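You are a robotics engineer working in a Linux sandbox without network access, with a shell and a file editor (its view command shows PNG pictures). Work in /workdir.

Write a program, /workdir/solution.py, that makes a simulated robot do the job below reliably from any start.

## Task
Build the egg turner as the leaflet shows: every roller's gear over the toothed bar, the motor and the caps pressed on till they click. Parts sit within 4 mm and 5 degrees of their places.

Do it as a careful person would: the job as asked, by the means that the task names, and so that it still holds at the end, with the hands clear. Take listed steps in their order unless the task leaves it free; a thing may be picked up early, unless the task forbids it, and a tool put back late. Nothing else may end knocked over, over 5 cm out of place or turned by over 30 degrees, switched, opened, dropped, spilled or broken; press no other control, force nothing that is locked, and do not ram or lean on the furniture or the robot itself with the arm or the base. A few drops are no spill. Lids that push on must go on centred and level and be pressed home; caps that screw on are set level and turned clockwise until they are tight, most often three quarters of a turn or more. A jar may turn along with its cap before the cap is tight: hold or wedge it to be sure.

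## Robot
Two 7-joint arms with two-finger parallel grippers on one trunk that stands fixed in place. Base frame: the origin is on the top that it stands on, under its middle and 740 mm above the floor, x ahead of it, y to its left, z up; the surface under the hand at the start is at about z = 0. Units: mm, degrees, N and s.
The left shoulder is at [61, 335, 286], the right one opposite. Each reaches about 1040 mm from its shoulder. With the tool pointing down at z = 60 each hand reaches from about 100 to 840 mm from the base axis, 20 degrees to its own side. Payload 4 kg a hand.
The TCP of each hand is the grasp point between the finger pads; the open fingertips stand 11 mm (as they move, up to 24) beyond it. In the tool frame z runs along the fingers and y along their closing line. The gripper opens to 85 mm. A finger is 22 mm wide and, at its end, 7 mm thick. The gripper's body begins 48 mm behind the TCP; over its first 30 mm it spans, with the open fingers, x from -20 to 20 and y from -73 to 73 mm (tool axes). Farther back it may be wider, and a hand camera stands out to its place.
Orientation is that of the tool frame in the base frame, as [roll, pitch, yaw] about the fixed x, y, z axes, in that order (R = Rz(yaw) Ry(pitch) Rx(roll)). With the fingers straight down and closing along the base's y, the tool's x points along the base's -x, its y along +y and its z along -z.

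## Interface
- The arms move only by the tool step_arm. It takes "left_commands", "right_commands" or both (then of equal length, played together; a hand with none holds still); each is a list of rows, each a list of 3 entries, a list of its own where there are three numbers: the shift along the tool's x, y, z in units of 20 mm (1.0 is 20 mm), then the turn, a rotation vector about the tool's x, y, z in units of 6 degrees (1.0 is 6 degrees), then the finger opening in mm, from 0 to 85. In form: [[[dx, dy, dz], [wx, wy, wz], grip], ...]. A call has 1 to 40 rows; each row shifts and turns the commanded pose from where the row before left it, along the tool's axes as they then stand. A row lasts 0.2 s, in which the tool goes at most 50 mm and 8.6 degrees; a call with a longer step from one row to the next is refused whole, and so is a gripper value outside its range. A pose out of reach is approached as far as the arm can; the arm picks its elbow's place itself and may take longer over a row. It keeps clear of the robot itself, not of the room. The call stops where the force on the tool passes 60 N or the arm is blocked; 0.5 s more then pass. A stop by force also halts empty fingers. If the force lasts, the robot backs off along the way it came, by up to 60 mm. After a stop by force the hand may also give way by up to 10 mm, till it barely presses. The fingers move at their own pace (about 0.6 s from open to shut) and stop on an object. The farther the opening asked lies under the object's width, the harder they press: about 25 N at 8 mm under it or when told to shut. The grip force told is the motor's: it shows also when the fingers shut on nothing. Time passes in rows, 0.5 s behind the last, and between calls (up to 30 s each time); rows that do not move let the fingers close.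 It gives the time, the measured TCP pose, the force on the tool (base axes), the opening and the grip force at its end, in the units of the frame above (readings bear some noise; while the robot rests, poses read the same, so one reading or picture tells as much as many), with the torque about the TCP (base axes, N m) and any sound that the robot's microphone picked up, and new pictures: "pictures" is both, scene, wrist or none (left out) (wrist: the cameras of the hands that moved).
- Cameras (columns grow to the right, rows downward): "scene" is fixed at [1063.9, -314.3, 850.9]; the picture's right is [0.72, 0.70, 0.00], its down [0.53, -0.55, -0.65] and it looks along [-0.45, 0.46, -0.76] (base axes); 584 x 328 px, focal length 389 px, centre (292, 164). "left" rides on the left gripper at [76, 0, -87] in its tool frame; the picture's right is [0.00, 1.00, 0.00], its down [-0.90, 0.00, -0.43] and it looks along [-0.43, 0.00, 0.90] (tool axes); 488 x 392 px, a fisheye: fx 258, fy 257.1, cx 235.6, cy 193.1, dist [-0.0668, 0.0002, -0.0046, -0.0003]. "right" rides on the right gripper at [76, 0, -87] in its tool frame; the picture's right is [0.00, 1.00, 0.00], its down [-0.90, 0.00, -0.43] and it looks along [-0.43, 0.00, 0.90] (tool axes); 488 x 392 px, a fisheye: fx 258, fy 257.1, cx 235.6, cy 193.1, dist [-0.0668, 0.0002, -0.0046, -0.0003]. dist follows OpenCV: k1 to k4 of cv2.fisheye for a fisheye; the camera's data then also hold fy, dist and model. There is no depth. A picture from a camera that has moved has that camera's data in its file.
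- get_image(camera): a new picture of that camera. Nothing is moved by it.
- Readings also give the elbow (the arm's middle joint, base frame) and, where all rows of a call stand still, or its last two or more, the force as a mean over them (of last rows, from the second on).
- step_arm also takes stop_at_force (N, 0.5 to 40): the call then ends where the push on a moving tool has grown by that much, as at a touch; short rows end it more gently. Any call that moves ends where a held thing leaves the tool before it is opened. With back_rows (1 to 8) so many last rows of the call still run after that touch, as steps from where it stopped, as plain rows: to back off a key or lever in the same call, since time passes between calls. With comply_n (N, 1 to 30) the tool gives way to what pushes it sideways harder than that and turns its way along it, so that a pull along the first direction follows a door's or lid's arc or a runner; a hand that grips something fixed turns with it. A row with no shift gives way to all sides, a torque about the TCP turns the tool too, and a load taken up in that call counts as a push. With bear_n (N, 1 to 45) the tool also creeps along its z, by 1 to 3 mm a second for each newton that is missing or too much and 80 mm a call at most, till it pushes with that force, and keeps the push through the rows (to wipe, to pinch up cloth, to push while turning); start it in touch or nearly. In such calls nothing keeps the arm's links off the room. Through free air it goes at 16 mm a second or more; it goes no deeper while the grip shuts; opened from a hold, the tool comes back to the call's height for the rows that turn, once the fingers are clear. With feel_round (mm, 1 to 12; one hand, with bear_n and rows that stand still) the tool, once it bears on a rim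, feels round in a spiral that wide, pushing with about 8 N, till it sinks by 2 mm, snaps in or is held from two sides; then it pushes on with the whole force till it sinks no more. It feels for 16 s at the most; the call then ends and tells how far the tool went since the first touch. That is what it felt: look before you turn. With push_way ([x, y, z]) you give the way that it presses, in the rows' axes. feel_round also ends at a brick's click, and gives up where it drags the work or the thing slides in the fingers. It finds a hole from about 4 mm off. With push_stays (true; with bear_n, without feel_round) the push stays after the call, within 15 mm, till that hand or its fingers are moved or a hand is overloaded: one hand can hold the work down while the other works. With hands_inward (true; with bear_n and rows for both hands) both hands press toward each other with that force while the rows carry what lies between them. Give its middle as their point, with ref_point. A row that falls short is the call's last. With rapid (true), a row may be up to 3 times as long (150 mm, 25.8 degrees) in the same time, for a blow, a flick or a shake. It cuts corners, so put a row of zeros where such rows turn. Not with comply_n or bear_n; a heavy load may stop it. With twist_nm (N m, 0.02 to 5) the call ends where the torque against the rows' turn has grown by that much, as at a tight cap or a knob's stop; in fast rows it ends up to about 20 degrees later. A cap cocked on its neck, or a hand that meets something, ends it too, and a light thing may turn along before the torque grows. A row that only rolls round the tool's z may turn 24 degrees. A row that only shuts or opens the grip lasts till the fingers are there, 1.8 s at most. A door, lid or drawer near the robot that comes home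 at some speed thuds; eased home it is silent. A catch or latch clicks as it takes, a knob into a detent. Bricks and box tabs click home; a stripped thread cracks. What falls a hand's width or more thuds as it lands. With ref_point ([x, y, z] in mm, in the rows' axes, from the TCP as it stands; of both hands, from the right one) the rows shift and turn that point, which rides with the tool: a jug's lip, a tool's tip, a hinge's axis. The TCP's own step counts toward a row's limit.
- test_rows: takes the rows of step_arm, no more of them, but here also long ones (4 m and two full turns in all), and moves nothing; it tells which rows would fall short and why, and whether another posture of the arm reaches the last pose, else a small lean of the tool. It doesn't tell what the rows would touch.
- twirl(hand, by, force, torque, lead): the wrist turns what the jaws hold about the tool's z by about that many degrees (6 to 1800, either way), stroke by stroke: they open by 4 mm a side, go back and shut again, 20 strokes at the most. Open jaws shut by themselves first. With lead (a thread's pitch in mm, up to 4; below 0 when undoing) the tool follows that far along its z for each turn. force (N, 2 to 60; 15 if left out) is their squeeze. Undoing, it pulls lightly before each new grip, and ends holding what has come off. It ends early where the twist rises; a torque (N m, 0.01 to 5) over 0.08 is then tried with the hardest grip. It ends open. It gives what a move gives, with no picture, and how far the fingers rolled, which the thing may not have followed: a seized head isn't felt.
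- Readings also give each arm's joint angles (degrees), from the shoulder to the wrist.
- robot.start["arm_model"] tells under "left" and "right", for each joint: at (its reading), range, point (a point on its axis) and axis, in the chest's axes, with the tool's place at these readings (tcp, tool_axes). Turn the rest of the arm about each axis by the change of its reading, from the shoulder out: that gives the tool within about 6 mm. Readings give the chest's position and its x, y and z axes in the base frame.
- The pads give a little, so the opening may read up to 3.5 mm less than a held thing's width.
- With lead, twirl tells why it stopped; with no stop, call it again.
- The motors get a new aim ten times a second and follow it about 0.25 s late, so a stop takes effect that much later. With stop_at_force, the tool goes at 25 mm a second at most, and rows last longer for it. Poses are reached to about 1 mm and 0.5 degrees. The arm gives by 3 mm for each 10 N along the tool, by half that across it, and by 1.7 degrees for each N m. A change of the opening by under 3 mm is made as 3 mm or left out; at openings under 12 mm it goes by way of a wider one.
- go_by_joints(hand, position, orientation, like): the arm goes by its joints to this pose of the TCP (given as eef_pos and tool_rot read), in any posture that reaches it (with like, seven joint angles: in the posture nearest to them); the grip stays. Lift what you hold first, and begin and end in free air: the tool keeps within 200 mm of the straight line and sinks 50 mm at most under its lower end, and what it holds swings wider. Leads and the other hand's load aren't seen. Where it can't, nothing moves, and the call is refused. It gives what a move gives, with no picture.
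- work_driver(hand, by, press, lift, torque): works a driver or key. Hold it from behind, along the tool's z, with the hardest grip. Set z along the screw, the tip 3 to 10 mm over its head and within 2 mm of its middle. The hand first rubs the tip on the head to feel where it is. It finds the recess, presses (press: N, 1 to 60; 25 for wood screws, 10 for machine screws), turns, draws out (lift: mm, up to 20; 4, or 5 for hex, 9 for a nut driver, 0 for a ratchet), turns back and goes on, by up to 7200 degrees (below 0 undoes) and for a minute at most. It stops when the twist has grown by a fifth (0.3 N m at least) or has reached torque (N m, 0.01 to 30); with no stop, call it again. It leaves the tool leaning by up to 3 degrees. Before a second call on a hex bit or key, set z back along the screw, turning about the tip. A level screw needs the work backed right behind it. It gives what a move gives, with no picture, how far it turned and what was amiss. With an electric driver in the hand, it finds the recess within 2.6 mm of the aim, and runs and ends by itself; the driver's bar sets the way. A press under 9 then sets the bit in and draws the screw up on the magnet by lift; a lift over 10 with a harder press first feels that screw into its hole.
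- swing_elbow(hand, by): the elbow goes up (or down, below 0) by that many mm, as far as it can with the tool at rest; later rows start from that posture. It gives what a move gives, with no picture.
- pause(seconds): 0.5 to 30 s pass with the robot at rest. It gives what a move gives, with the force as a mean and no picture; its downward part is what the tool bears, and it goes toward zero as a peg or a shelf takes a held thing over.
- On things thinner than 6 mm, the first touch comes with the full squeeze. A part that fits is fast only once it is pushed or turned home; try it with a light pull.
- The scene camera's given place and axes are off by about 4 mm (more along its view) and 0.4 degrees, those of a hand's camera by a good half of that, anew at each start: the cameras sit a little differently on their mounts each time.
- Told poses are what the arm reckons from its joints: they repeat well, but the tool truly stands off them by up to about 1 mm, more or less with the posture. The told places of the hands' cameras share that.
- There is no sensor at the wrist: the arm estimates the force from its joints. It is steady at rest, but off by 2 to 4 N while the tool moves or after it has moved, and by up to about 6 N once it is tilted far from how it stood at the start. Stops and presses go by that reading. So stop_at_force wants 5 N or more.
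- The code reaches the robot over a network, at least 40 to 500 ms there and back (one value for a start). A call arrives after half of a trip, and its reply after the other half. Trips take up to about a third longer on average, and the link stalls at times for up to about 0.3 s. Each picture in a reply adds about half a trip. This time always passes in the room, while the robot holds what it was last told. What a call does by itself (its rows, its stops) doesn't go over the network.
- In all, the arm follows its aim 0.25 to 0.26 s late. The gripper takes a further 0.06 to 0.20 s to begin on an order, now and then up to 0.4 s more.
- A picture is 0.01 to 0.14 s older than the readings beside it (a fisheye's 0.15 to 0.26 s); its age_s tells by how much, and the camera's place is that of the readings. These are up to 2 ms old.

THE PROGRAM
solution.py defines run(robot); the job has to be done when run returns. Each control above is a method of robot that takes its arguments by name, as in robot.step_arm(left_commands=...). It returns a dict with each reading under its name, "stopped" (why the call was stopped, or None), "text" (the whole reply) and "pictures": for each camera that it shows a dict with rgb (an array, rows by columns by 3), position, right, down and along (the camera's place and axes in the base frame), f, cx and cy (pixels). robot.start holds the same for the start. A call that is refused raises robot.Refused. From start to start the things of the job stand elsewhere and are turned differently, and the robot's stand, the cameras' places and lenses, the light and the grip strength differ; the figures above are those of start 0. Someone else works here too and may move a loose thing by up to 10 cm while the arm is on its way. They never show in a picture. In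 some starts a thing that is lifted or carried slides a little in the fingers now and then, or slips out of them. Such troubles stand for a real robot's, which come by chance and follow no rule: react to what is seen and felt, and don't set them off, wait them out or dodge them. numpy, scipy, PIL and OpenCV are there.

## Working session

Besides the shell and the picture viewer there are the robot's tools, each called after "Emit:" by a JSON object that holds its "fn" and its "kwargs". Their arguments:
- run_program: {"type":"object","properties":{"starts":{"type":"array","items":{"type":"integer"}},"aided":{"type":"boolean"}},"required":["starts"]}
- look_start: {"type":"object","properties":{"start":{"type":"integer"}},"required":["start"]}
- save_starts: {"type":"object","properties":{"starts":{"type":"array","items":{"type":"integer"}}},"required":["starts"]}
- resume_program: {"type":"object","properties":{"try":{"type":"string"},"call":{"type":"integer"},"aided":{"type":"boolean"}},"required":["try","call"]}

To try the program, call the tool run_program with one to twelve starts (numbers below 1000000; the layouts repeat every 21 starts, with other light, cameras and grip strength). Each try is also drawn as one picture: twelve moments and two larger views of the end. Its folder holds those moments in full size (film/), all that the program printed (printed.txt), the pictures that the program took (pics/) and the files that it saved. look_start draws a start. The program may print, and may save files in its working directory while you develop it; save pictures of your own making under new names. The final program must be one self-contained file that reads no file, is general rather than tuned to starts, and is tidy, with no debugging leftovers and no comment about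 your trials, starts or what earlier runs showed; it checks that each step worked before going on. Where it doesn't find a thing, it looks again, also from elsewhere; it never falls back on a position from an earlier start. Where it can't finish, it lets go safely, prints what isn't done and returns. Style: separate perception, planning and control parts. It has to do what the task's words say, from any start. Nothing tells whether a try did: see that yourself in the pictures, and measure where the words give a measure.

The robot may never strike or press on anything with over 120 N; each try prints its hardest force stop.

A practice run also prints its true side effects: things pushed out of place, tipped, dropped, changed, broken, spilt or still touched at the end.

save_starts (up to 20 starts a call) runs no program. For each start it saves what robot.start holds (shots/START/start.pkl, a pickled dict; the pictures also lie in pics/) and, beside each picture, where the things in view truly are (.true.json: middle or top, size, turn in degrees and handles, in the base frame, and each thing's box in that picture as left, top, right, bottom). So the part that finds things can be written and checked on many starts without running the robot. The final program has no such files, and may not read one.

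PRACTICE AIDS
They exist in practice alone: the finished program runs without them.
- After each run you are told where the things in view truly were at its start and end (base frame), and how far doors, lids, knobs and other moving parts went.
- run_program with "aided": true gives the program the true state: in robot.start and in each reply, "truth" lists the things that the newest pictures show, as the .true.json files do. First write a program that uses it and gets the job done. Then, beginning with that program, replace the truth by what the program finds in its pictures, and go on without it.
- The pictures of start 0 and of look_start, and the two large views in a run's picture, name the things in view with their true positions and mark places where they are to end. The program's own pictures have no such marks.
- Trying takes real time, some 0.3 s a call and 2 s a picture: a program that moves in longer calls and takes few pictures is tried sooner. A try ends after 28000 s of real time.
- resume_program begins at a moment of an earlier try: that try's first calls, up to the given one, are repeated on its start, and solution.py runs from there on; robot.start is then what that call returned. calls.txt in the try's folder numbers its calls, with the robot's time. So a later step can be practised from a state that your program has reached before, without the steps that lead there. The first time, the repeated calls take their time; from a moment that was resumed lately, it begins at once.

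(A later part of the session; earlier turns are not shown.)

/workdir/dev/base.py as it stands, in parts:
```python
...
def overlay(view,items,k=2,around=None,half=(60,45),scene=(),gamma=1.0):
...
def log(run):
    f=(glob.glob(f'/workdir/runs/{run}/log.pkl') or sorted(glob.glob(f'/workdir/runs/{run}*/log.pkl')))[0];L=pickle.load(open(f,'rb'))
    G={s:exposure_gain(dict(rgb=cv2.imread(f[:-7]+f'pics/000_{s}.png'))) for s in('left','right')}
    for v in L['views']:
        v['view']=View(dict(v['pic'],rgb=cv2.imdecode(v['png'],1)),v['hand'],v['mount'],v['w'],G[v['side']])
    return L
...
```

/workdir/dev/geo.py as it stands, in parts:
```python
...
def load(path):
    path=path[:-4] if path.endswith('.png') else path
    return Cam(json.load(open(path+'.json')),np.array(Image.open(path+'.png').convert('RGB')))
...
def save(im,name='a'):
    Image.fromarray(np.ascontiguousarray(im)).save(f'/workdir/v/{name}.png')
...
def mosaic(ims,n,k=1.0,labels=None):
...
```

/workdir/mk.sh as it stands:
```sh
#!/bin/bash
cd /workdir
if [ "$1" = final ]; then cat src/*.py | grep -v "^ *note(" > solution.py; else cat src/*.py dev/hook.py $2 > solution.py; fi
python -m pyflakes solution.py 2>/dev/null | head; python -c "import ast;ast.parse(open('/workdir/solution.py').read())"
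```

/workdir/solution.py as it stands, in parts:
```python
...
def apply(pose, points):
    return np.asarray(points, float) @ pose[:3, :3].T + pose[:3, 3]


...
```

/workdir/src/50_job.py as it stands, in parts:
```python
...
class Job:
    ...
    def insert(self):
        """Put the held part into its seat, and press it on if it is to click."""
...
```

View /workdir/runs/035_start845/film.png

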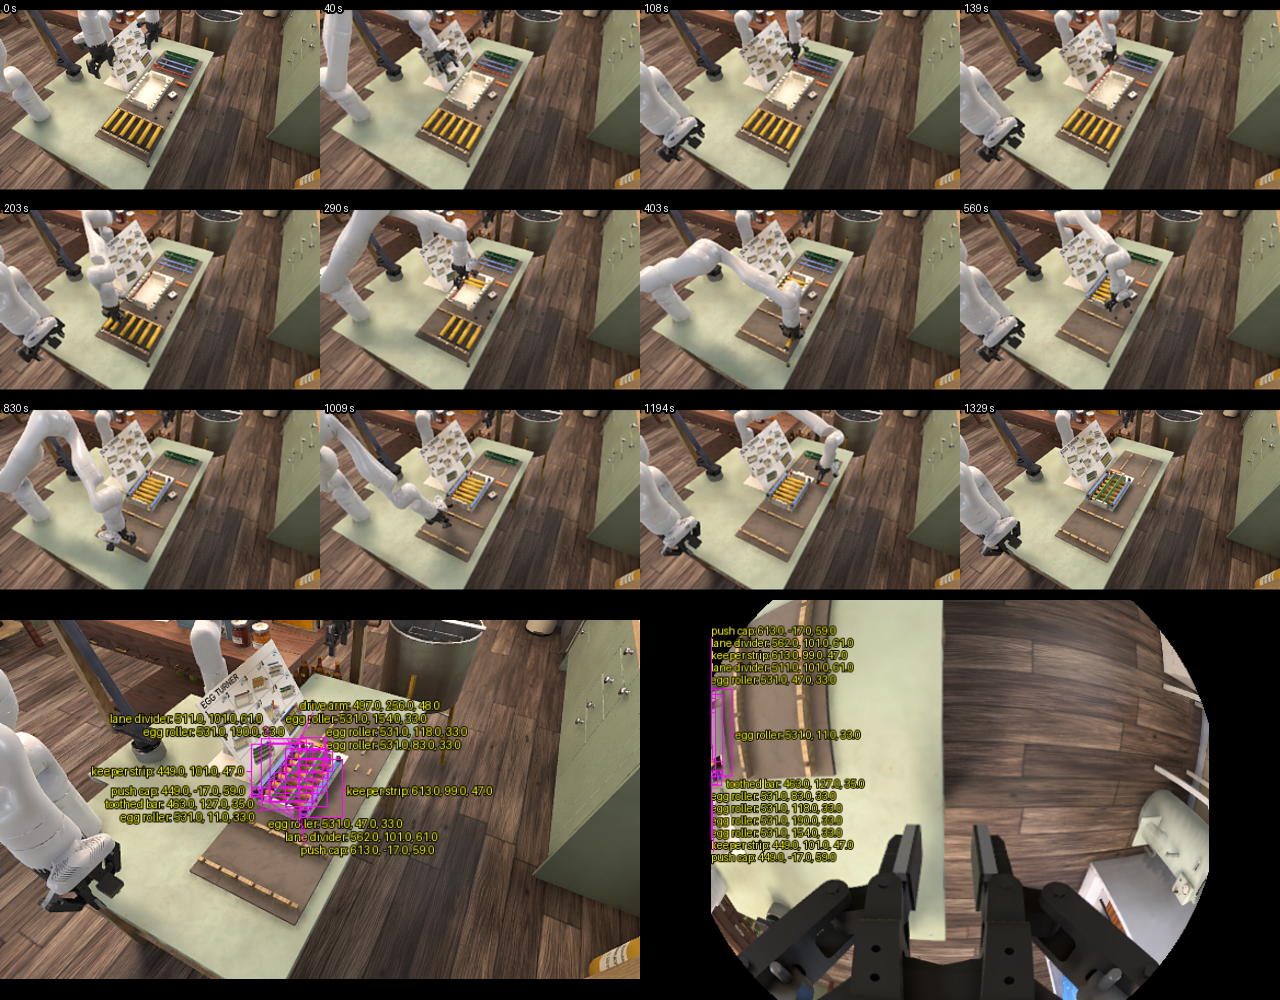

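```bash
cd /workdir; cat > dev/t.py <<'E'
from base import *
ims=[]
for run in ('035_start845','035_start850','035_start858'):
    V=log(run)['views'];idx=[i for i,v in enumerate(V) if 'review' in v['who']]
    v=V[idx[1]];ims.append(overlay(v['view'],[],k=2,around=apply(v['state']['frame'],(0,20,30)),half=(125,135)))
save(mosaic(ims,3))
E
OMP_NUM_THREADS=1 python dev/t.py 2>&1 | tail; ./mk.sh final; python dev/lint.py; awk 'length>120' solution.py; grep -n "note(\|truth\|open(\|pickle\|print(" solution.py; cmp solution.py dev/final_v3.py
```

```text
unused top ['run']
Shape []; Kind []; View []; Marks []; Fit []; TopMap []; Thing []; World []; Grasp []; Move []; Trouble []; Arm []; Job []; 
tumbled_poses unused {'score'} undefined set()
2184:                print(f"Trouble: {trouble}.")
2198:            print("The egg turner is built.")
2201:            print(f"Not done, as {trouble}. Still to be fitted:",
```

View /workdir/v/a.png

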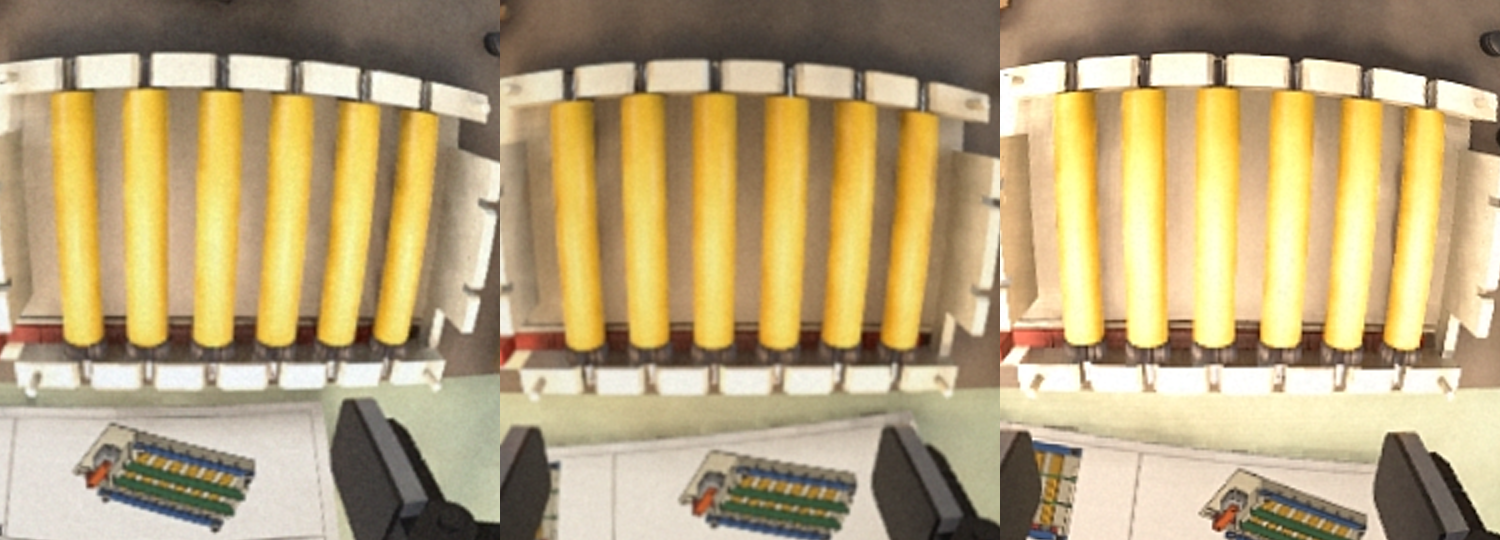

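Emit:
{"fn": "run_program", "kwargs": {"starts": [900,901,902,903,904,905,906,907,908,909,910,911], "aided": false}}

```text
start 900: the program ran to its end; ended at 953 s after 321 calls; force stops 0; side effects: none; picture: runs/036_start900/film.png
truly, at the start (base frame, mm): toothed bar middle [581.0, 380.0, 41.0], turned 180.0 degrees; egg roller middle [710.0, -135.0, 26.0], turned 180.0 degrees; egg roller middle [658.0, -135.0, 26.0], turned 180.0 degrees; egg roller middle [606.0, -135.0, 26.0], turned 180.0 degrees; egg roller middle [554.0, -135.0, 26.0], turned 180.0 degrees; egg roller middle [502.0, -135.0, 26.0], turned 180.0 degrees; egg roller middle [450.0, -135.0, 26.0], turned 180.0 degrees; keeper strip middle [580.0, 430.0, 23.0], turned 180.0 degrees; lane divider middle [580.0, 532.0, 24.0], turned 180.0 degrees; keeper strip middle [580.0, 482.0, 23.0], turned 180.0 degrees; lane divider middle [580.0, 578.0, 24.0], turned 180.0 degrees; drive arm middle [690.0, 300.0, 22.0], turned 90.0 degrees; push cap middle [718.0, 263.0, 17.0], turned 110.0 degrees; push cap middle [656.0, 3.0, 17.0], turned -19.0 degrees; push cap middle [595.0, -10.0, 17.0], turned 136.0 degrees; push cap middle [758.0, 374.0, 8.0], turned 73.0 degrees
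truly, at the end (base frame, mm): toothed bar middle [463.0, 176.0, 35.0], turned 90.0 degrees; egg roller middle [532.0, 60.0, 33.0], turned 90.0 degrees; egg roller middle [531.0, 97.0, 33.0], turned 90.0 degrees; egg roller middle [531.0, 133.0, 33.0], turned 90.0 degrees; egg roller middle [531.0, 240.0, 33.0], turned 90.0 degrees; egg roller middle [531.0, 205.0, 33.0], turned 90.0 degrees; egg roller middle [531.0, 169.0, 33.0], turned 90.0 degrees; keeper strip middle [449.0, 150.0, 47.0], turned 90.0 degrees; lane divider middle [511.0, 151.0, 61.0], turned 90.0 degrees; keeper strip middle [613.0, 150.0, 47.0], turned 90.0 degrees; lane divider middle [561.0, 151.0, 61.0], turned 90.0 degrees; drive arm middle [497.0, 305.0, 48.0], turned 91.0 degrees; push cap middle [613.0, 267.0, 59.0], turned 157.0 degrees; push cap middle [449.0, 268.0, 59.0], turned 15.0 degrees; push cap middle [449.0, 34.0, 59.0], turned -150.0 degrees; push cap middle [613.0, 33.0, 59.0], turned -78.0 degrees
Trouble: a cap isn't where it was.
The egg turner is built.

start 901: the program ran to its end; ended at 780 s after 286 calls; force stops 0; side effects: none; picture: runs/036_start901/film.png
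truly, at the start (base frame, mm): toothed bar middle [581.0, 380.0, 41.0], turned 180.0 degrees; egg roller middle [710.0, -135.0, 26.0], turned 180.0 degrees; egg roller middle [658.0, -135.0, 26.0], turned 180.0 degrees; egg roller middle [606.0, -135.0, 26.0], turned 180.0 degrees; egg roller middle [554.0, -135.0, 26.0], turned 180.0 degrees; egg roller middle [502.0, -135.0, 26.0], turned 180.0 degrees; egg roller middle [450.0, -135.0, 26.0], turned 180.0 degrees; keeper strip middle [580.0, 430.0, 23.0], turned 180.0 degrees; lane divider middle [580.0, 532.0, 24.0], turned 180.0 degrees; keeper strip middle [580.0, 482.0, 23.0], turned 180.0 degrees; lane divider middle [580.0, 578.0, 24.0], turned 180.0 degrees; drive arm middle [690.0, 300.0, 22.0], turned 90.0 degrees; push cap middle [668.0, -22.0, 17.0], turned -180.0 degrees; push cap middle [681.0, 213.0, 17.0], turned -34.0 degrees; push cap middle [684.0, 261.0, 17.0], turned 138.0 degrees; push cap middle [727.0, 237.0, 17.0], turned 80.0 degrees
truly, at the end (base frame, mm): toothed bar middle [462.0, 175.0, 35.0], turned 90.0 degrees; egg roller middle [530.0, 60.0, 33.0], turned 90.0 degrees; egg roller middle [531.0, 97.0, 33.0], turned 90.0 degrees; egg roller middle [531.0, 133.0, 33.0], turned 90.0 degrees; egg roller middle [531.0, 240.0, 33.0], turned 90.0 degrees; egg roller middle [530.0, 204.0, 33.0], turned 90.0 degrees; egg roller middle [531.0, 168.0, 33.0], turned 90.0 degrees; keeper strip middle [449.0, 150.0, 47.0], turned 90.0 degrees; lane divider middle [511.0, 151.0, 61.0], turned 90.0 degrees; keeper strip middle [613.0, 150.0, 47.0], turned 90.0 degrees; lane divider middle [561.0, 151.0, 61.0], turned 90.0 degrees; drive arm middle [496.0, 304.0, 48.0], turned 90.0 degrees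; push cap middle [613.0, 33.0, 59.0], turned -135.0 degrees; push cap middle [449.0, 33.0, 59.0], turned -20.0 degrees; push cap middle [612.0, 267.0, 59.0], turned 139.0 degrees; push cap middle [448.0, 267.0, 59.0], turned 100.0 degrees
The egg turner is built.

start 902: the program ran to its end; ended at 754 s after 289 calls; force stops 0; side effects: none; picture: runs/036_start902/film.png
truly, at the start (base frame, mm): toothed bar middle [581.0, 380.0, 41.0], turned 180.0 degrees; egg roller middle [710.0, -135.0, 26.0], turned 180.0 degrees; egg roller middle [658.0, -135.0, 26.0], turned 180.0 degrees; egg roller middle [606.0, -135.0, 26.0], turned 180.0 degrees; egg roller middle [554.0, -135.0, 26.0], turned 180.0 degrees; egg roller middle [502.0, -135.0, 26.0], turned 180.0 degrees; egg roller middle [450.0, -135.0, 26.0], turned 180.0 degrees; keeper strip middle [580.0, 430.0, 23.0], turned 180.0 degrees; lane divider middle [580.0, 532.0, 24.0], turned 180.0 degrees; keeper strip middle [580.0, 482.0, 23.0], turned 180.0 degrees; lane divider middle [580.0, 578.0, 24.0], turned 180.0 degrees; drive arm middle [690.0, 300.0, 22.0], turned 90.0 degrees; push cap middle [734.0, 105.0, 17.0], turned -3.0 degrees; push cap middle [725.0, -24.0, 17.0], turned -23.0 degrees; push cap middle [683.0, 43.0, 17.0], turned 104.0 degrees; push cap middle [715.0, 169.0, 17.0], turned -55.0 degrees
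truly, at the end (base frame, mm): toothed bar middle [462.0, 175.0, 35.0], turned 90.0 degrees; egg roller middle [531.0, 59.0, 33.0], turned 90.0 degrees; egg roller middle [530.0, 95.0, 33.0], turned 90.0 degrees; egg roller middle [531.0, 131.0, 33.0], turned 90.0 degrees; egg roller middle [530.0, 239.0, 33.0], turned 90.0 degrees; egg roller middle [530.0, 203.0, 33.0], turned 90.0 degrees; egg roller middle [532.0, 167.0, 33.0], turned 90.0 degrees; keeper strip middle [449.0, 148.0, 47.0], turned 90.0 degrees; lane divider middle [512.0, 150.0, 61.0], turned 90.0 degrees; keeper strip middle [613.0, 148.0, 47.0], turned 90.0 degrees; lane divider middle [562.0, 150.0, 61.0], turned 90.0 degrees; drive arm middle [497.0, 303.0, 48.0], turned 90.0 degrees; push cap middle [449.0, 32.0, 59.0], turned 12.0 degrees; push cap middle [613.0, 32.0, 59.0], turned 34.0 degrees; push cap middle [613.0, 266.0, 59.0], turned 133.0 degrees; push cap middle [449.0, 266.0, 59.0], turned -40.0 degrees
The egg turner is built.

start 903: the program ran to its end; ended at 856 s after 342 calls; force stops 0; side effects: none; picture: runs/036_start903/film.png
truly, at the start (base frame, mm): toothed bar middle [580.0, 380.0, 41.0], turned -180.0 degrees; egg roller middle [711.0, -135.0, 26.0], turned -180.0 degrees; egg roller middle [659.0, -135.0, 26.0], turned -180.0 degrees; egg roller middle [607.0, -135.0, 26.0], turned -180.0 degrees; egg roller middle [555.0, -135.0, 26.0], turned -180.0 degrees; egg roller middle [503.0, -135.0, 26.0], turned -180.0 degrees; egg roller middle [451.0, -135.0, 26.0], turned -180.0 degrees; keeper strip middle [580.0, 430.0, 23.0], turned -180.0 degrees; lane divider middle [580.0, 532.0, 24.0], turned -180.0 degrees; keeper strip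 middle [580.0, 482.0, 23.0], turned -180.0 degrees; lane divider middle [580.0, 578.0, 24.0], turned -180.0 degrees; drive arm middle [690.0, 300.0, 22.0], turned 90.0 degrees; push cap middle [662.0, -22.0, 17.0], turned -104.0 degrees; push cap middle [609.0, -22.0, 17.0], turned 85.0 degrees; push cap middle [757.0, 59.0, 8.0], turned 86.0 degrees; push cap middle [758.0, 157.0, 8.0], turned -93.0 degrees
truly, at the end (base frame, mm): toothed bar middle [462.0, 177.0, 35.0], turned 90.0 degrees; egg roller middle [530.0, 62.0, 33.0], turned 90.0 degrees; egg roller middle [530.0, 98.0, 33.0], turned 90.0 degrees; egg roller middle [530.0, 133.0, 33.0], turned 90.0 degrees; egg roller middle [530.0, 241.0, 33.0], turned 90.0 degrees; egg roller middle [530.0, 206.0, 33.0], turned 90.0 degrees; egg roller middle [531.0, 170.0, 33.0], turned 90.0 degrees; keeper strip middle [448.0, 152.0, 47.0], turned 90.0 degrees; lane divider middle [510.0, 152.0, 61.0], turned 90.0 degrees; keeper strip middle [613.0, 152.0, 47.0], turned 90.0 degrees; lane divider middle [560.0, 152.0, 61.0], turned 90.0 degrees; drive arm middle [496.0, 306.0, 48.0], turned 90.0 degrees; push cap middle [612.0, 269.0, 59.0], turned -58.0 degrees; push cap middle [448.0, 268.0, 59.0], turned 147.0 degrees; push cap middle [612.0, 35.0, 59.0], turned 56.0 degrees; push cap middle [448.0, 34.0, 59.0], turned -48.0 degrees
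Trouble: the toothed bar didn't go down into its place.
The egg turner is built.

start 904: the program ran to its end; ended at 743 s after 286 calls; force stops 0; side effects: none; picture: runs/036_start904/film.png
truly, at the start (base frame, mm): toothed bar middle [581.0, 380.0, 41.0], turned 180.0 degrees; egg roller middle [710.0, -135.0, 26.0], turned 180.0 degrees; egg roller middle [658.0, -135.0, 26.0], turned 180.0 degrees; egg roller middle [606.0, -135.0, 26.0], turned 180.0 degrees; egg roller middle [554.0, -135.0, 26.0], turned 180.0 degrees; egg roller middle [502.0, -135.0, 26.0], turned 180.0 degrees; egg roller middle [450.0, -135.0, 26.0], turned 180.0 degrees; keeper strip middle [580.0, 430.0, 23.0], turned 180.0 degrees; lane divider middle [580.0, 532.0, 24.0], turned 180.0 degrees; keeper strip middle [580.0, 482.0, 23.0], turned 180.0 degrees; lane divider middle [580.0, 578.0, 24.0], turned 180.0 degrees; drive arm middle [690.0, 300.0, 22.0], turned 90.0 degrees; push cap middle [680.0, 162.0, 17.0], turned 51.0 degrees; push cap middle [739.0, 201.0, 17.0], turned -2.0 degrees; push cap middle [750.0, 105.0, 8.0], turned -166.0 degrees; push cap middle [649.0, -18.0, 17.0], turned -27.0 degrees
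truly, at the end (base frame, mm): toothed bar middle [463.0, 177.0, 35.0], turned 90.0 degrees; egg roller middle [531.0, 60.0, 33.0], turned 90.0 degrees; egg roller middle [531.0, 97.0, 33.0], turned 90.0 degrees; egg roller middle [531.0, 133.0, 33.0], turned 90.0 degrees; egg roller middle [531.0, 240.0, 33.0], turned 90.0 degrees; egg roller middle [531.0, 204.0, 33.0], turned 90.0 degrees; egg roller middle [531.0, 169.0, 33.0], turned 90.0 degrees; keeper strip middle [449.0, 150.0, 47.0], turned 90.0 degrees; lane divider middle [511.0, 151.0, 61.0], turned 90.0 degrees; keeper strip middle [613.0, 150.0, 47.0], turned 90.0 degrees; lane divider middle [561.0, 151.0, 61.0], turned 90.0 degrees; drive arm middle [497.0, 306.0, 48.0], turned 90.0 degrees; push cap middle [613.0, 267.0, 59.0], turned 67.0 degrees; push cap middle [449.0, 33.0, 59.0], turned 13.0 degrees; push cap middle [613.0, 33.0, 59.0], turned -165.0 degrees; push cap middle [449.0, 267.0, 59.0], turned 3.0 degrees
The egg turner is built.

start 905: the program ran to its end; ended at 840 s after 308 calls; force stops 0; side effects: none; picture: runs/036_start905/film.png
truly, at the start (base frame, mm): toothed bar middle [581.0, 380.0, 41.0], turned 180.0 degrees; egg roller middle [710.0, -135.0, 26.0], turned 180.0 degrees; egg roller middle [658.0, -135.0, 26.0], turned 180.0 degrees; egg roller middle [606.0, -135.0, 26.0], turned 180.0 degrees; egg roller middle [554.0, -135.0, 26.0], turned 180.0 degrees; egg roller middle [502.0, -135.0, 26.0], turned 180.0 degrees; egg roller middle [450.0, -135.0, 26.0], turned 180.0 degrees; keeper strip middle [580.0, 430.0, 23.0], turned 180.0 degrees; lane divider middle [580.0, 532.0, 24.0], turned 180.0 degrees; keeper strip middle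 [580.0, 482.0, 23.0], turned 180.0 degrees; lane divider middle [580.0, 578.0, 24.0], turned 180.0 degrees; drive arm middle [690.0, 300.0, 22.0], turned 90.0 degrees; push cap middle [749.0, 200.0, 8.0], turned -49.0 degrees; push cap middle [736.0, 70.0, 17.0], turned 76.0 degrees; push cap middle [716.0, 156.0, 17.0], turned 92.0 degrees; push cap middle [767.0, 3.0, 8.0], turned -91.0 degrees
truly, at the end (base frame, mm): toothed bar middle [463.0, 176.0, 35.0], turned 90.0 degrees; egg roller middle [531.0, 59.0, 33.0], turned 90.0 degrees; egg roller middle [531.0, 96.0, 33.0], turned 90.0 degrees; egg roller middle [531.0, 132.0, 33.0], turned 90.0 degrees; egg roller middle [531.0, 239.0, 33.0], turned 90.0 degrees; egg roller middle [532.0, 204.0, 33.0], turned 90.0 degrees; egg roller middle [532.0, 168.0, 33.0], turned 90.0 degrees; keeper strip middle [449.0, 149.0, 47.0], turned 90.0 degrees; lane divider middle [511.0, 150.0, 61.0], turned 90.0 degrees; keeper strip middle [613.0, 149.0, 47.0], turned 90.0 degrees; lane divider middle [562.0, 150.0, 61.0], turned 90.0 degrees; drive arm middle [496.0, 305.0, 48.0], turned 90.0 degrees; push cap middle [449.0, 33.0, 59.0], turned -50.0 degrees; push cap middle [613.0, 267.0, 59.0], turned 92.0 degrees; push cap middle [449.0, 267.0, 59.0], turned 109.0 degrees; push cap middle [613.0, 33.0, 59.0], turned 155.0 degrees
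The egg turner is built.

start 906: the program ran to its end; ended at 733 s after 303 calls; force stops 0; side effects: none; picture: runs/036_start906/film.png
truly, at the start (base frame, mm): toothed bar middle [630.0, 330.0, 41.0], turned -180.0 degrees; egg roller middle [761.0, -185.0, 26.0], turned -180.0 degrees; egg roller middle [709.0, -185.0, 26.0], turned -180.0 degrees; egg roller middle [657.0, -185.0, 26.0], turned -180.0 degrees; egg roller middle [605.0, -185.0, 26.0], turned -180.0 degrees; egg roller middle [553.0, -185.0, 26.0], turned -180.0 degrees; egg roller middle [501.0, -185.0, 26.0], turned -180.0 degrees; keeper strip middle [630.0, 380.0, 23.0], turned -180.0 degrees; lane divider middle [630.0, 482.0, 24.0], turned -180.0 degrees; keeper strip middle [630.0, 432.0, 23.0], turned -180.0 degrees; lane divider middle [630.0, 528.0, 24.0], turned -180.0 degrees; drive arm middle [740.0, 250.0, 22.0], turned 90.0 degrees; push cap middle [765.0, -63.0, 17.0], turned -17.0 degrees; push cap middle [780.0, 156.0, 17.0], turned 160.0 degrees; push cap middle [723.0, -20.0, 17.0], turned -63.0 degrees; push cap middle [759.0, 292.0, 17.0], turned -75.0 degrees
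truly, at the end (base frame, mm): toothed bar middle [513.0, 127.0, 35.0], turned 90.0 degrees; egg roller middle [582.0, 10.0, 33.0], turned 90.0 degrees; egg roller middle [582.0, 46.0, 33.0], turned 90.0 degrees; egg roller middle [581.0, 82.0, 33.0], turned 90.0 degrees; egg roller middle [582.0, 118.0, 33.0], turned 90.0 degrees; egg roller middle [582.0, 154.0, 33.0], turned 90.0 degrees; egg roller middle [582.0, 190.0, 33.0], turned 90.0 degrees; keeper strip middle [500.0, 99.0, 47.0], turned 90.0 degrees; lane divider middle [562.0, 101.0, 61.0], turned 90.0 degrees; keeper strip middle [663.0, 100.0, 47.0], turned 90.0 degrees; lane divider middle [612.0, 101.0, 61.0], turned 90.0 degrees; drive arm middle [548.0, 255.0, 48.0], turned 89.0 degrees; push cap middle [663.0, -17.0, 59.0], turned -31.0 degrees; push cap middle [499.0, 217.0, 59.0], turned 170.0 degrees; push cap middle [663.0, 217.0, 59.0], turned -32.0 degrees; push cap middle [499.0, -17.0, 59.0], turned -75.0 degrees
The egg turner is built.

start 907: the program ran to its end; ended at 719 s after 287 calls; force stops 0; side effects: none; picture: runs/036_start907/film.png
truly, at the start (base frame, mm): toothed bar middle [581.0, 380.0, 41.0], turned 180.0 degrees; egg roller middle [710.0, -135.0, 26.0], turned 180.0 degrees; egg roller middle [658.0, -135.0, 26.0], turned 180.0 degrees; egg roller middle [606.0, -135.0, 26.0], turned 180.0 degrees; egg roller middle [554.0, -135.0, 26.0], turned 180.0 degrees; egg roller middle [502.0, -135.0, 26.0], turned 180.0 degrees; egg roller middle [450.0, -135.0, 26.0], turned 180.0 degrees; keeper strip middle [580.0, 430.0, 23.0], turned 180.0 degrees; lane divider middle [580.0, 532.0, 24.0], turned 180.0 degrees; keeper strip middle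 [580.0, 482.0, 23.0], turned 180.0 degrees; lane divider middle [580.0, 578.0, 24.0], turned 180.0 degrees; drive arm middle [690.0, 300.0, 22.0], turned 90.0 degrees; push cap middle [666.0, 14.0, 17.0], turned -134.0 degrees; push cap middle [580.0, -10.0, 17.0], turned -108.0 degrees; push cap middle [718.0, 89.0, 17.0], turned 20.0 degrees; push cap middle [726.0, 159.0, 17.0], turned -168.0 degrees
truly, at the end (base frame, mm): toothed bar middle [463.0, 175.0, 35.0], turned 90.0 degrees; egg roller middle [531.0, 60.0, 33.0], turned 90.0 degrees; egg roller middle [532.0, 96.0, 33.0], turned 90.0 degrees; egg roller middle [531.0, 132.0, 33.0], turned 90.0 degrees; egg roller middle [531.0, 240.0, 33.0], turned 90.0 degrees; egg roller middle [530.0, 204.0, 33.0], turned 90.0 degrees; egg roller middle [531.0, 168.0, 33.0], turned 90.0 degrees; keeper strip middle [449.0, 149.0, 47.0], turned 90.0 degrees; lane divider middle [511.0, 151.0, 61.0], turned 90.0 degrees; keeper strip middle [613.0, 150.0, 47.0], turned 90.0 degrees; lane divider middle [562.0, 151.0, 61.0], turned 90.0 degrees; drive arm middle [497.0, 305.0, 48.0], turned 90.0 degrees; push cap middle [613.0, 267.0, 59.0], turned -105.0 degrees; push cap middle [449.0, 33.0, 59.0], turned -65.0 degrees; push cap middle [613.0, 33.0, 59.0], turned 34.0 degrees; push cap middle [449.0, 267.0, 59.0], turned -154.0 degrees
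The egg turner is built.

start 908: the program ran to its end; ended at 869 s after 297 calls; force stops 0; side effects: none; picture: runs/036_start908/film.png
truly, at the start (base frame, mm): toothed bar middle [580.0, 330.0, 41.0], turned -180.0 degrees; egg roller middle [711.0, -185.0, 26.0], turned -180.0 degrees; egg roller middle [659.0, -185.0, 26.0], turned -180.0 degrees; egg roller middle [607.0, -185.0, 26.0], turned -180.0 degrees; egg roller middle [555.0, -185.0, 26.0], turned -180.0 degrees; egg roller middle [503.0, -185.0, 26.0], turned -180.0 degrees; egg roller middle [451.0, -185.0, 26.0], turned -180.0 degrees; keeper strip middle [580.0, 380.0, 23.0], turned -180.0 degrees; lane divider middle [580.0, 482.0, 24.0], turned -180.0 degrees; keeper strip middle [580.0, 432.0, 23.0], turned -180.0 degrees; lane divider middle [580.0, 528.0, 24.0], turned -180.0 degrees; drive arm middle [690.0, 250.0, 22.0], turned 90.0 degrees; push cap middle [750.0, -309.0, 8.0], turned 149.0 degrees; push cap middle [719.0, 18.0, 17.0], turned -53.0 degrees; push cap middle [659.0, -58.0, 17.0], turned 169.0 degrees; push cap middle [723.0, -26.0, 17.0], turned -96.0 degrees
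truly, at the end (base frame, mm): toothed bar middle [463.0, 127.0, 35.0], turned 90.0 degrees; egg roller middle [531.0, 11.0, 33.0], turned 90.0 degrees; egg roller middle [531.0, 47.0, 33.0], turned 90.0 degrees; egg roller middle [531.0, 83.0, 33.0], turned 90.0 degrees; egg roller middle [531.0, 119.0, 33.0], turned 90.0 degrees; egg roller middle [531.0, 191.0, 33.0], turned 90.0 degrees; egg roller middle [531.0, 155.0, 33.0], turned 90.0 degrees; keeper strip middle [449.0, 101.0, 47.0], turned 90.0 degrees; lane divider middle [511.0, 102.0, 61.0], turned 90.0 degrees; keeper strip middle [614.0, 101.0, 47.0], turned 90.0 degrees; lane divider middle [561.0, 102.0, 61.0], turned 90.0 degrees; drive arm middle [498.0, 256.0, 48.0], turned 90.0 degrees; push cap middle [613.0, -16.0, 59.0], turned 178.0 degrees; push cap middle [613.0, 218.0, 59.0], turned -30.0 degrees; push cap middle [449.0, 218.0, 59.0], turned -161.0 degrees; push cap middle [449.0, -16.0, 59.0], turned -66.0 degrees
Trouble: the cap has been moved.
The egg turner is built.

start 909: the program ran to its end; ended at 888 s after 323 calls; force stops 0; side effects: none; picture: runs/036_start909/film.png
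truly, at the start (base frame, mm): toothed bar middle [581.0, 380.0, 41.0], turned 180.0 degrees; egg roller middle [710.0, -135.0, 26.0], turned 180.0 degrees; egg roller middle [658.0, -135.0, 26.0], turned 180.0 degrees; egg roller middle [606.0, -135.0, 26.0], turned 180.0 degrees; egg roller middle [554.0, -135.0, 26.0], turned 180.0 degrees; egg roller middle [502.0, -135.0, 26.0], turned 180.0 degrees; egg roller middle [450.0, -135.0, 26.0], turned 180.0 degrees; keeper strip middle [580.0, 430.0, 23.0], turned 180.0 degrees; lane divider middle [580.0, 532.0, 24.0], turned 180.0 degrees; keeper strip middle [580.0, 482.0, 23.0], turned 180.0 degrees; lane divider middle [580.0, 578.0, 24.0], turned 180.0 degrees; drive arm middle [690.0, 300.0, 22.0], turned 90.0 degrees; push cap middle [682.0, 48.0, 17.0], turned 35.0 degrees; push cap middle [619.0, -22.0, 17.0], turned -114.0 degrees; push cap middle [719.0, 50.0, 17.0], turned 53.0 degrees; push cap middle [739.0, 86.0, 17.0], turned 126.0 degrees
truly, at the end (base frame, mm): toothed bar middle [463.0, 175.0, 35.0], turned 90.0 degrees; egg roller middle [532.0, 61.0, 33.0], turned 90.0 degrees; egg roller middle [531.0, 97.0, 33.0], turned 90.0 degrees; egg roller middle [532.0, 133.0, 33.0], turned 90.0 degrees; egg roller middle [532.0, 240.0, 33.0], turned 90.0 degrees; egg roller middle [532.0, 205.0, 33.0], turned 90.0 degrees; egg roller middle [532.0, 168.0, 33.0], turned 90.0 degrees; keeper strip middle [449.0, 150.0, 47.0], turned 90.0 degrees; lane divider middle [511.0, 151.0, 61.0], turned 90.0 degrees; keeper strip middle [613.0, 150.0, 47.0], turned 90.0 degrees; lane divider middle [561.0, 151.0, 61.0], turned 90.0 degrees; drive arm middle [497.0, 305.0, 48.0], turned 91.0 degrees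; push cap middle [449.0, 267.0, 59.0], turned 67.0 degrees; push cap middle [613.0, 267.0, 59.0], turned -59.0 degrees; push cap middle [613.0, 33.0, 59.0], turned 81.0 degrees; push cap middle [449.0, 33.0, 59.0], turned 144.0 degrees
Trouble: the roller didn't go down into its place.
Trouble: the roller didn't go down into its place.
Trouble: the roller didn't go down into its place.
Trouble: a roller doesn't sit in its place.
The egg turner is built.

start 910: the program ran to its end; ended at 761 s after 290 calls; force stops 0; side effects: none; picture: runs/036_start910/film.png
truly, at the start (base frame, mm): toothed bar middle [580.0, 380.0, 41.0], turned -180.0 degrees; egg roller middle [711.0, -135.0, 26.0], turned -180.0 degrees; egg roller middle [659.0, -135.0, 26.0], turned -180.0 degrees; egg roller middle [607.0, -135.0, 26.0], turned -180.0 degrees; egg roller middle [555.0, -135.0, 26.0], turned -180.0 degrees; egg roller middle [503.0, -135.0, 26.0], turned -180.0 degrees; egg roller middle [451.0, -135.0, 26.0], turned -180.0 degrees; keeper strip middle [580.0, 430.0, 23.0], turned -180.0 degrees; lane divider middle [580.0, 532.0, 24.0], turned -180.0 degrees; keeper strip middle [580.0, 482.0, 23.0], turned -180.0 degrees; lane divider middle [580.0, 578.0, 24.0], turned -180.0 degrees; drive arm middle [690.0, 300.0, 22.0], turned 90.0 degrees; push cap middle [716.0, 171.0, 17.0], turned -7.0 degrees; push cap middle [733.0, 65.0, 17.0], turned -107.0 degrees; push cap middle [651.0, 9.0, 17.0], turned 14.0 degrees; push cap middle [600.0, -4.0, 17.0], turned -35.0 degrees
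truly, at the end (base frame, mm): toothed bar middle [463.0, 177.0, 35.0], turned 90.0 degrees; egg roller middle [531.0, 60.0, 33.0], turned 90.0 degrees; egg roller middle [532.0, 97.0, 33.0], turned 90.0 degrees; egg roller middle [532.0, 132.0, 33.0], turned 90.0 degrees; egg roller middle [532.0, 241.0, 33.0], turned 90.0 degrees; egg roller middle [532.0, 205.0, 33.0], turned 90.0 degrees; egg roller middle [531.0, 168.0, 33.0], turned 90.0 degrees; keeper strip middle [449.0, 150.0, 47.0], turned 90.0 degrees; lane divider middle [512.0, 151.0, 61.0], turned 90.0 degrees; keeper strip middle [613.0, 151.0, 47.0], turned 90.0 degrees; lane divider middle [562.0, 151.0, 61.0], turned 90.0 degrees; drive arm middle [497.0, 305.0, 48.0], turned 90.0 degrees; push cap middle [613.0, 267.0, 59.0], turned 13.0 degrees; push cap middle [613.0, 33.0, 59.0], turned -93.0 degrees; push cap middle [449.0, 267.0, 59.0], turned 19.0 degrees; push cap middle [449.0, 33.0, 59.0], turned 39.0 degrees
The egg turner is built.

start 911: the program ran to its end; ended at 1060 s after 381 calls; force stops 0; side effects: none; picture: runs/036_start911/film.png
truly, at the start (base frame, mm): toothed bar middle [581.0, 380.0, 41.0], turned 180.0 degrees; egg roller middle [710.0, -135.0, 26.0], turned 180.0 degrees; egg roller middle [658.0, -135.0, 26.0], turned 180.0 degrees; egg roller middle [606.0, -135.0, 26.0], turned 180.0 degrees; egg roller middle [554.0, -135.0, 26.0], turned 180.0 degrees; egg roller middle [502.0, -135.0, 26.0], turned 180.0 degrees; egg roller middle [450.0, -135.0, 26.0], turned 180.0 degrees; keeper strip middle [580.0, 430.0, 23.0], turned 180.0 degrees; lane divider middle [580.0, 532.0, 24.0], turned 180.0 degrees; keeper strip middle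 [580.0, 482.0, 23.0], turned 180.0 degrees; lane divider middle [580.0, 578.0, 24.0], turned 180.0 degrees; drive arm middle [690.0, 300.0, 22.0], turned 90.0 degrees; push cap middle [717.0, 123.0, 17.0], turned 42.0 degrees; push cap middle [722.0, 349.0, 17.0], turned -42.0 degrees; push cap middle [748.0, 257.0, 8.0], turned -79.0 degrees; push cap middle [698.0, 174.0, 17.0], turned -9.0 degrees
truly, at the end (base frame, mm): toothed bar middle [462.0, 176.0, 35.0], turned 90.0 degrees; egg roller middle [531.0, 60.0, 33.0], turned 90.0 degrees; egg roller middle [530.0, 96.0, 33.0], turned 90.0 degrees; egg roller middle [531.0, 132.0, 33.0], turned 90.0 degrees; egg roller middle [530.0, 240.0, 33.0], turned 90.0 degrees; egg roller middle [530.0, 204.0, 33.0], turned 90.0 degrees; egg roller middle [531.0, 168.0, 33.0], turned 90.0 degrees; keeper strip middle [449.0, 149.0, 47.0], turned 90.0 degrees; lane divider middle [510.0, 151.0, 61.0], turned 90.0 degrees; keeper strip middle [612.0, 150.0, 47.0], turned 90.0 degrees; lane divider middle [560.0, 151.0, 61.0], turned 90.0 degrees; drive arm middle [496.0, 304.0, 48.0], turned -90.0 degrees; push cap middle [449.0, 33.0, 59.0], turned 58.0 degrees; push cap middle [612.0, 267.0, 59.0], turned -41.0 degrees; push cap middle [613.0, 33.0, 59.0], turned 5.0 degrees; push cap middle [448.0, 267.0, 59.0], turned 10.0 degrees
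Trouble: the left arm didn't arrive: stopped in row 5 (left hand): the held thing left the tool; the commanded pose is now the measured one.
Trouble: there is no way to take the cap.
Trouble: the fingers met something over the cap.
Trouble: the fingers met something over the cap.
Trouble: the left arm didn't arrive: stopped in row 3 (left hand): the held thing left the tool; the commanded pose is now the measured one.
The egg turner is built.
```

```bash
cd /workdir; ls runs/036_start911 | head; ls runs/036_start911/pics | wc -l; ls runs/036_start911/pics | tail -4; head -c 600 runs/036_start911/calls.txt; echo; for s in $(seq 900 911); do echo $s clicks $(grep -ci "click" runs/036_start$s/calls.txt) thuds $(grep -ci "thud" runs/036_start$s/calls.txt) left $(grep -ci "left the tool" runs/036_start$s/calls.txt); done; grep -n -i "left the tool\|stopped" runs/036_start911/calls.txt | cut -c1-220 | head -20
cat > dev/t.py <<'E'
import glob,cv2,numpy as np,sys
sys.path.insert(0,'/workdir/dev')
from geo import mosaic,save
ims=[]
for s in range(900,912):
    fs=sorted(f for f in glob.glob(f'/workdir/runs/036_start{s}/pics/*.png') if 'scene' not in f)
    ims.append(cv2.imread(fs[-2])[:,:,::-1].copy())
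save(mosaic(ims,4,labels=[str(s) for s in range(900,912)]))
E
python dev/t.py
```

```text
calls.txt
film
film.png
pics
printed.txt
solution.py
334
428_left.json
428_left.png
429_left.json
429_left.png
1 0.9 s step_arm
2 8.4 s go_by_joints
3 9.5 s step_arm
4 16.4 s go_by_joints
5 19.6 s step_arm
6 22.6 s step_arm
7 27.9 s step_arm
8 32.5 s step_arm
9 37.0 s step_arm
10 42.6 s step_arm
11 48.0 s step_arm
12 50.1 s step_arm
13 53.0 s step_arm
14 59.1 s step_arm
15 63.7 s step_arm
16 68.2 s step_arm
17 74.1 s step_arm
18 108.8 s step_arm
19 111.2 s step_arm
20 114.2 s step_arm
21 115.6 s step_arm
22 118.5 s step_arm
23 120.0 s step_arm
24 121.5 s step_arm
25 126.6 s step_arm
26 128.6 s step_arm
27 132.4 s step_arm
28 134.4 s step_arm
29 135.8 s step_arm
30 137.3 s step_arm
31 138.9 s step_arm
3
900 clicks 0 thuds 0 left 0
901 clicks 0 thuds 0 left 0
902 clicks 0 thuds 0 left 0
903 clicks 0 thuds 0 left 0
904 clicks 0 thuds 0 left 0
905 clicks 0 thuds 0 left 0
906 clicks 0 thuds 0 left 0
907 clicks 0 thuds 0 left 0
908 clicks 0 thuds 0 left 0
909 clicks 0 thuds 0 left 0
910 clicks 0 thuds 0 left 0
911 clicks 0 thuds 0 left 0
```

View /workdir/v/a.png

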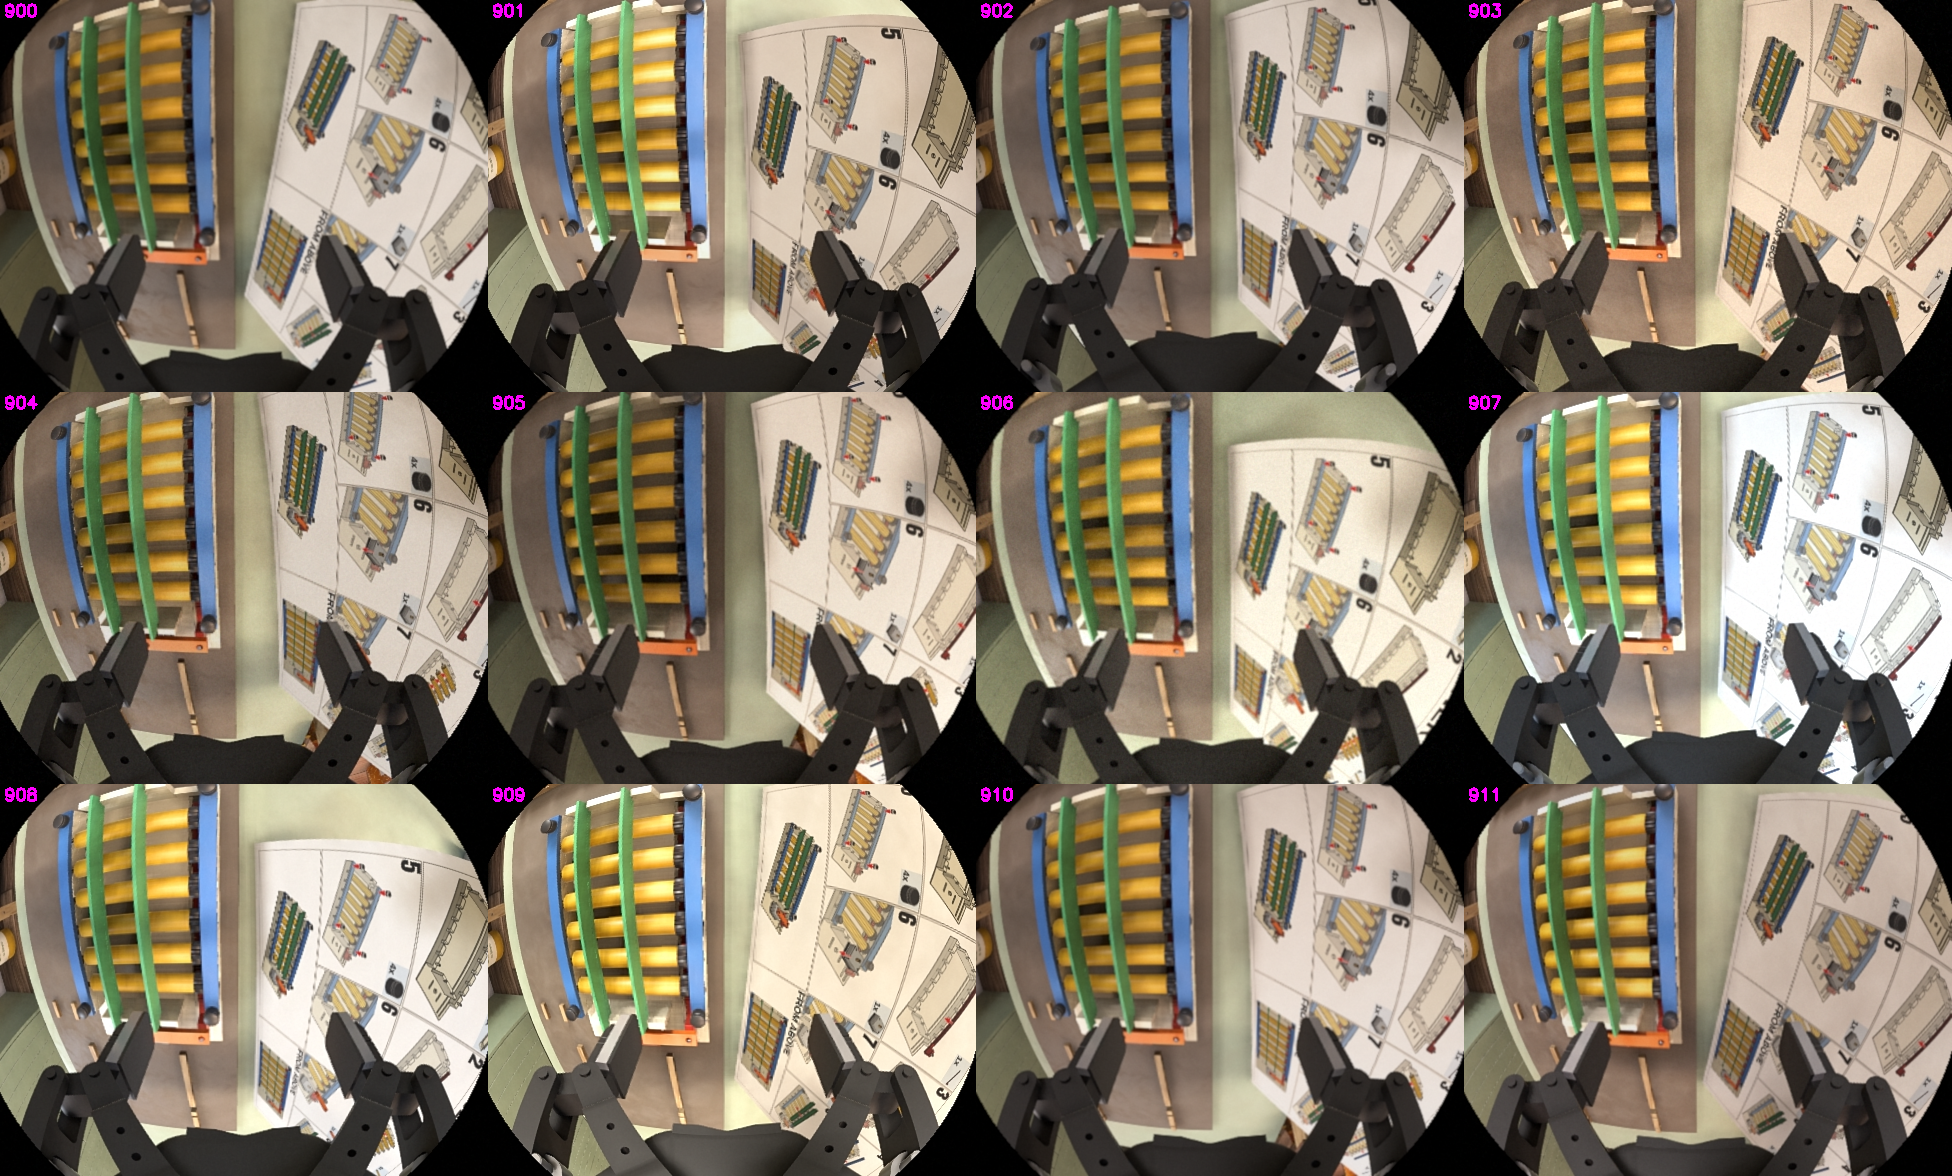

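```bash
cd /workdir; cat > dev/t.py <<'E'
import glob,cv2,json,numpy as np,sys
sys.path.insert(0,'/workdir/dev')
from geo import mosaic,save
ims=[]
def px(f,p):
    c=json.load(open(f[:-3]+'json'));d=np.array(p)-c['position'];x,y,z=(d@np.array(c[k]) for k in('right','down','along'))
    r=np.hypot(x,y);t=np.arctan2(r,z);t*=1-0.0668*t*t
    return c['cx']+c['f']*t*x/r,c['cy']+c['f']*t*y/r
for s in range(900,912):
    fs=sorted(f for f in glob.glob(f'/workdir/runs/036_start{s}/pics/*.png') if 'scene' not in f)
    p=(531+50*(s==906),305-50*(s in(906,908)),30)
    row=[]
    for f in fs[-14:]:
        u,v=px(f,p);im=cv2.imread(f)[:,:,::-1]
        if 50<u<438 and 45<v<215: row.append((f,u,v))
    f,u,v=row[-1] if row else (fs[-1],*px(fs[-1],p))
    im=cv2.imread(f)[:,:,::-1];x=int(np.clip(u-60,0,368));y=int(np.clip(v-45,0,302))
    ims.append(cv2.resize(im[y:y+90,x:x+120],None,fx=3,fy=3,interpolation=cv2.INTER_CUBIC))
save(mosaic(ims,4,labels=[str(s) for s in range(900,912)]))
fs=sorted(f for f in glob.glob('/workdir/runs/036_start911/pics/*.png') if 'scene' not in f)
print(len(fs))
sel=fs[-82:-10:2]
cv2.imwrite('/workdir/v/b.png',mosaic([cv2.resize(cv2.imread(f),None,fx=.5,fy=.5,interpolation=cv2.INTER_AREA) for f in sel],6,labels=[f.split('/')[-1][:3] for f in sel]))
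E
python dev/t.py; cmp solution.py runs/036_start911/solution.py && echo same
```

```text
166
same
```

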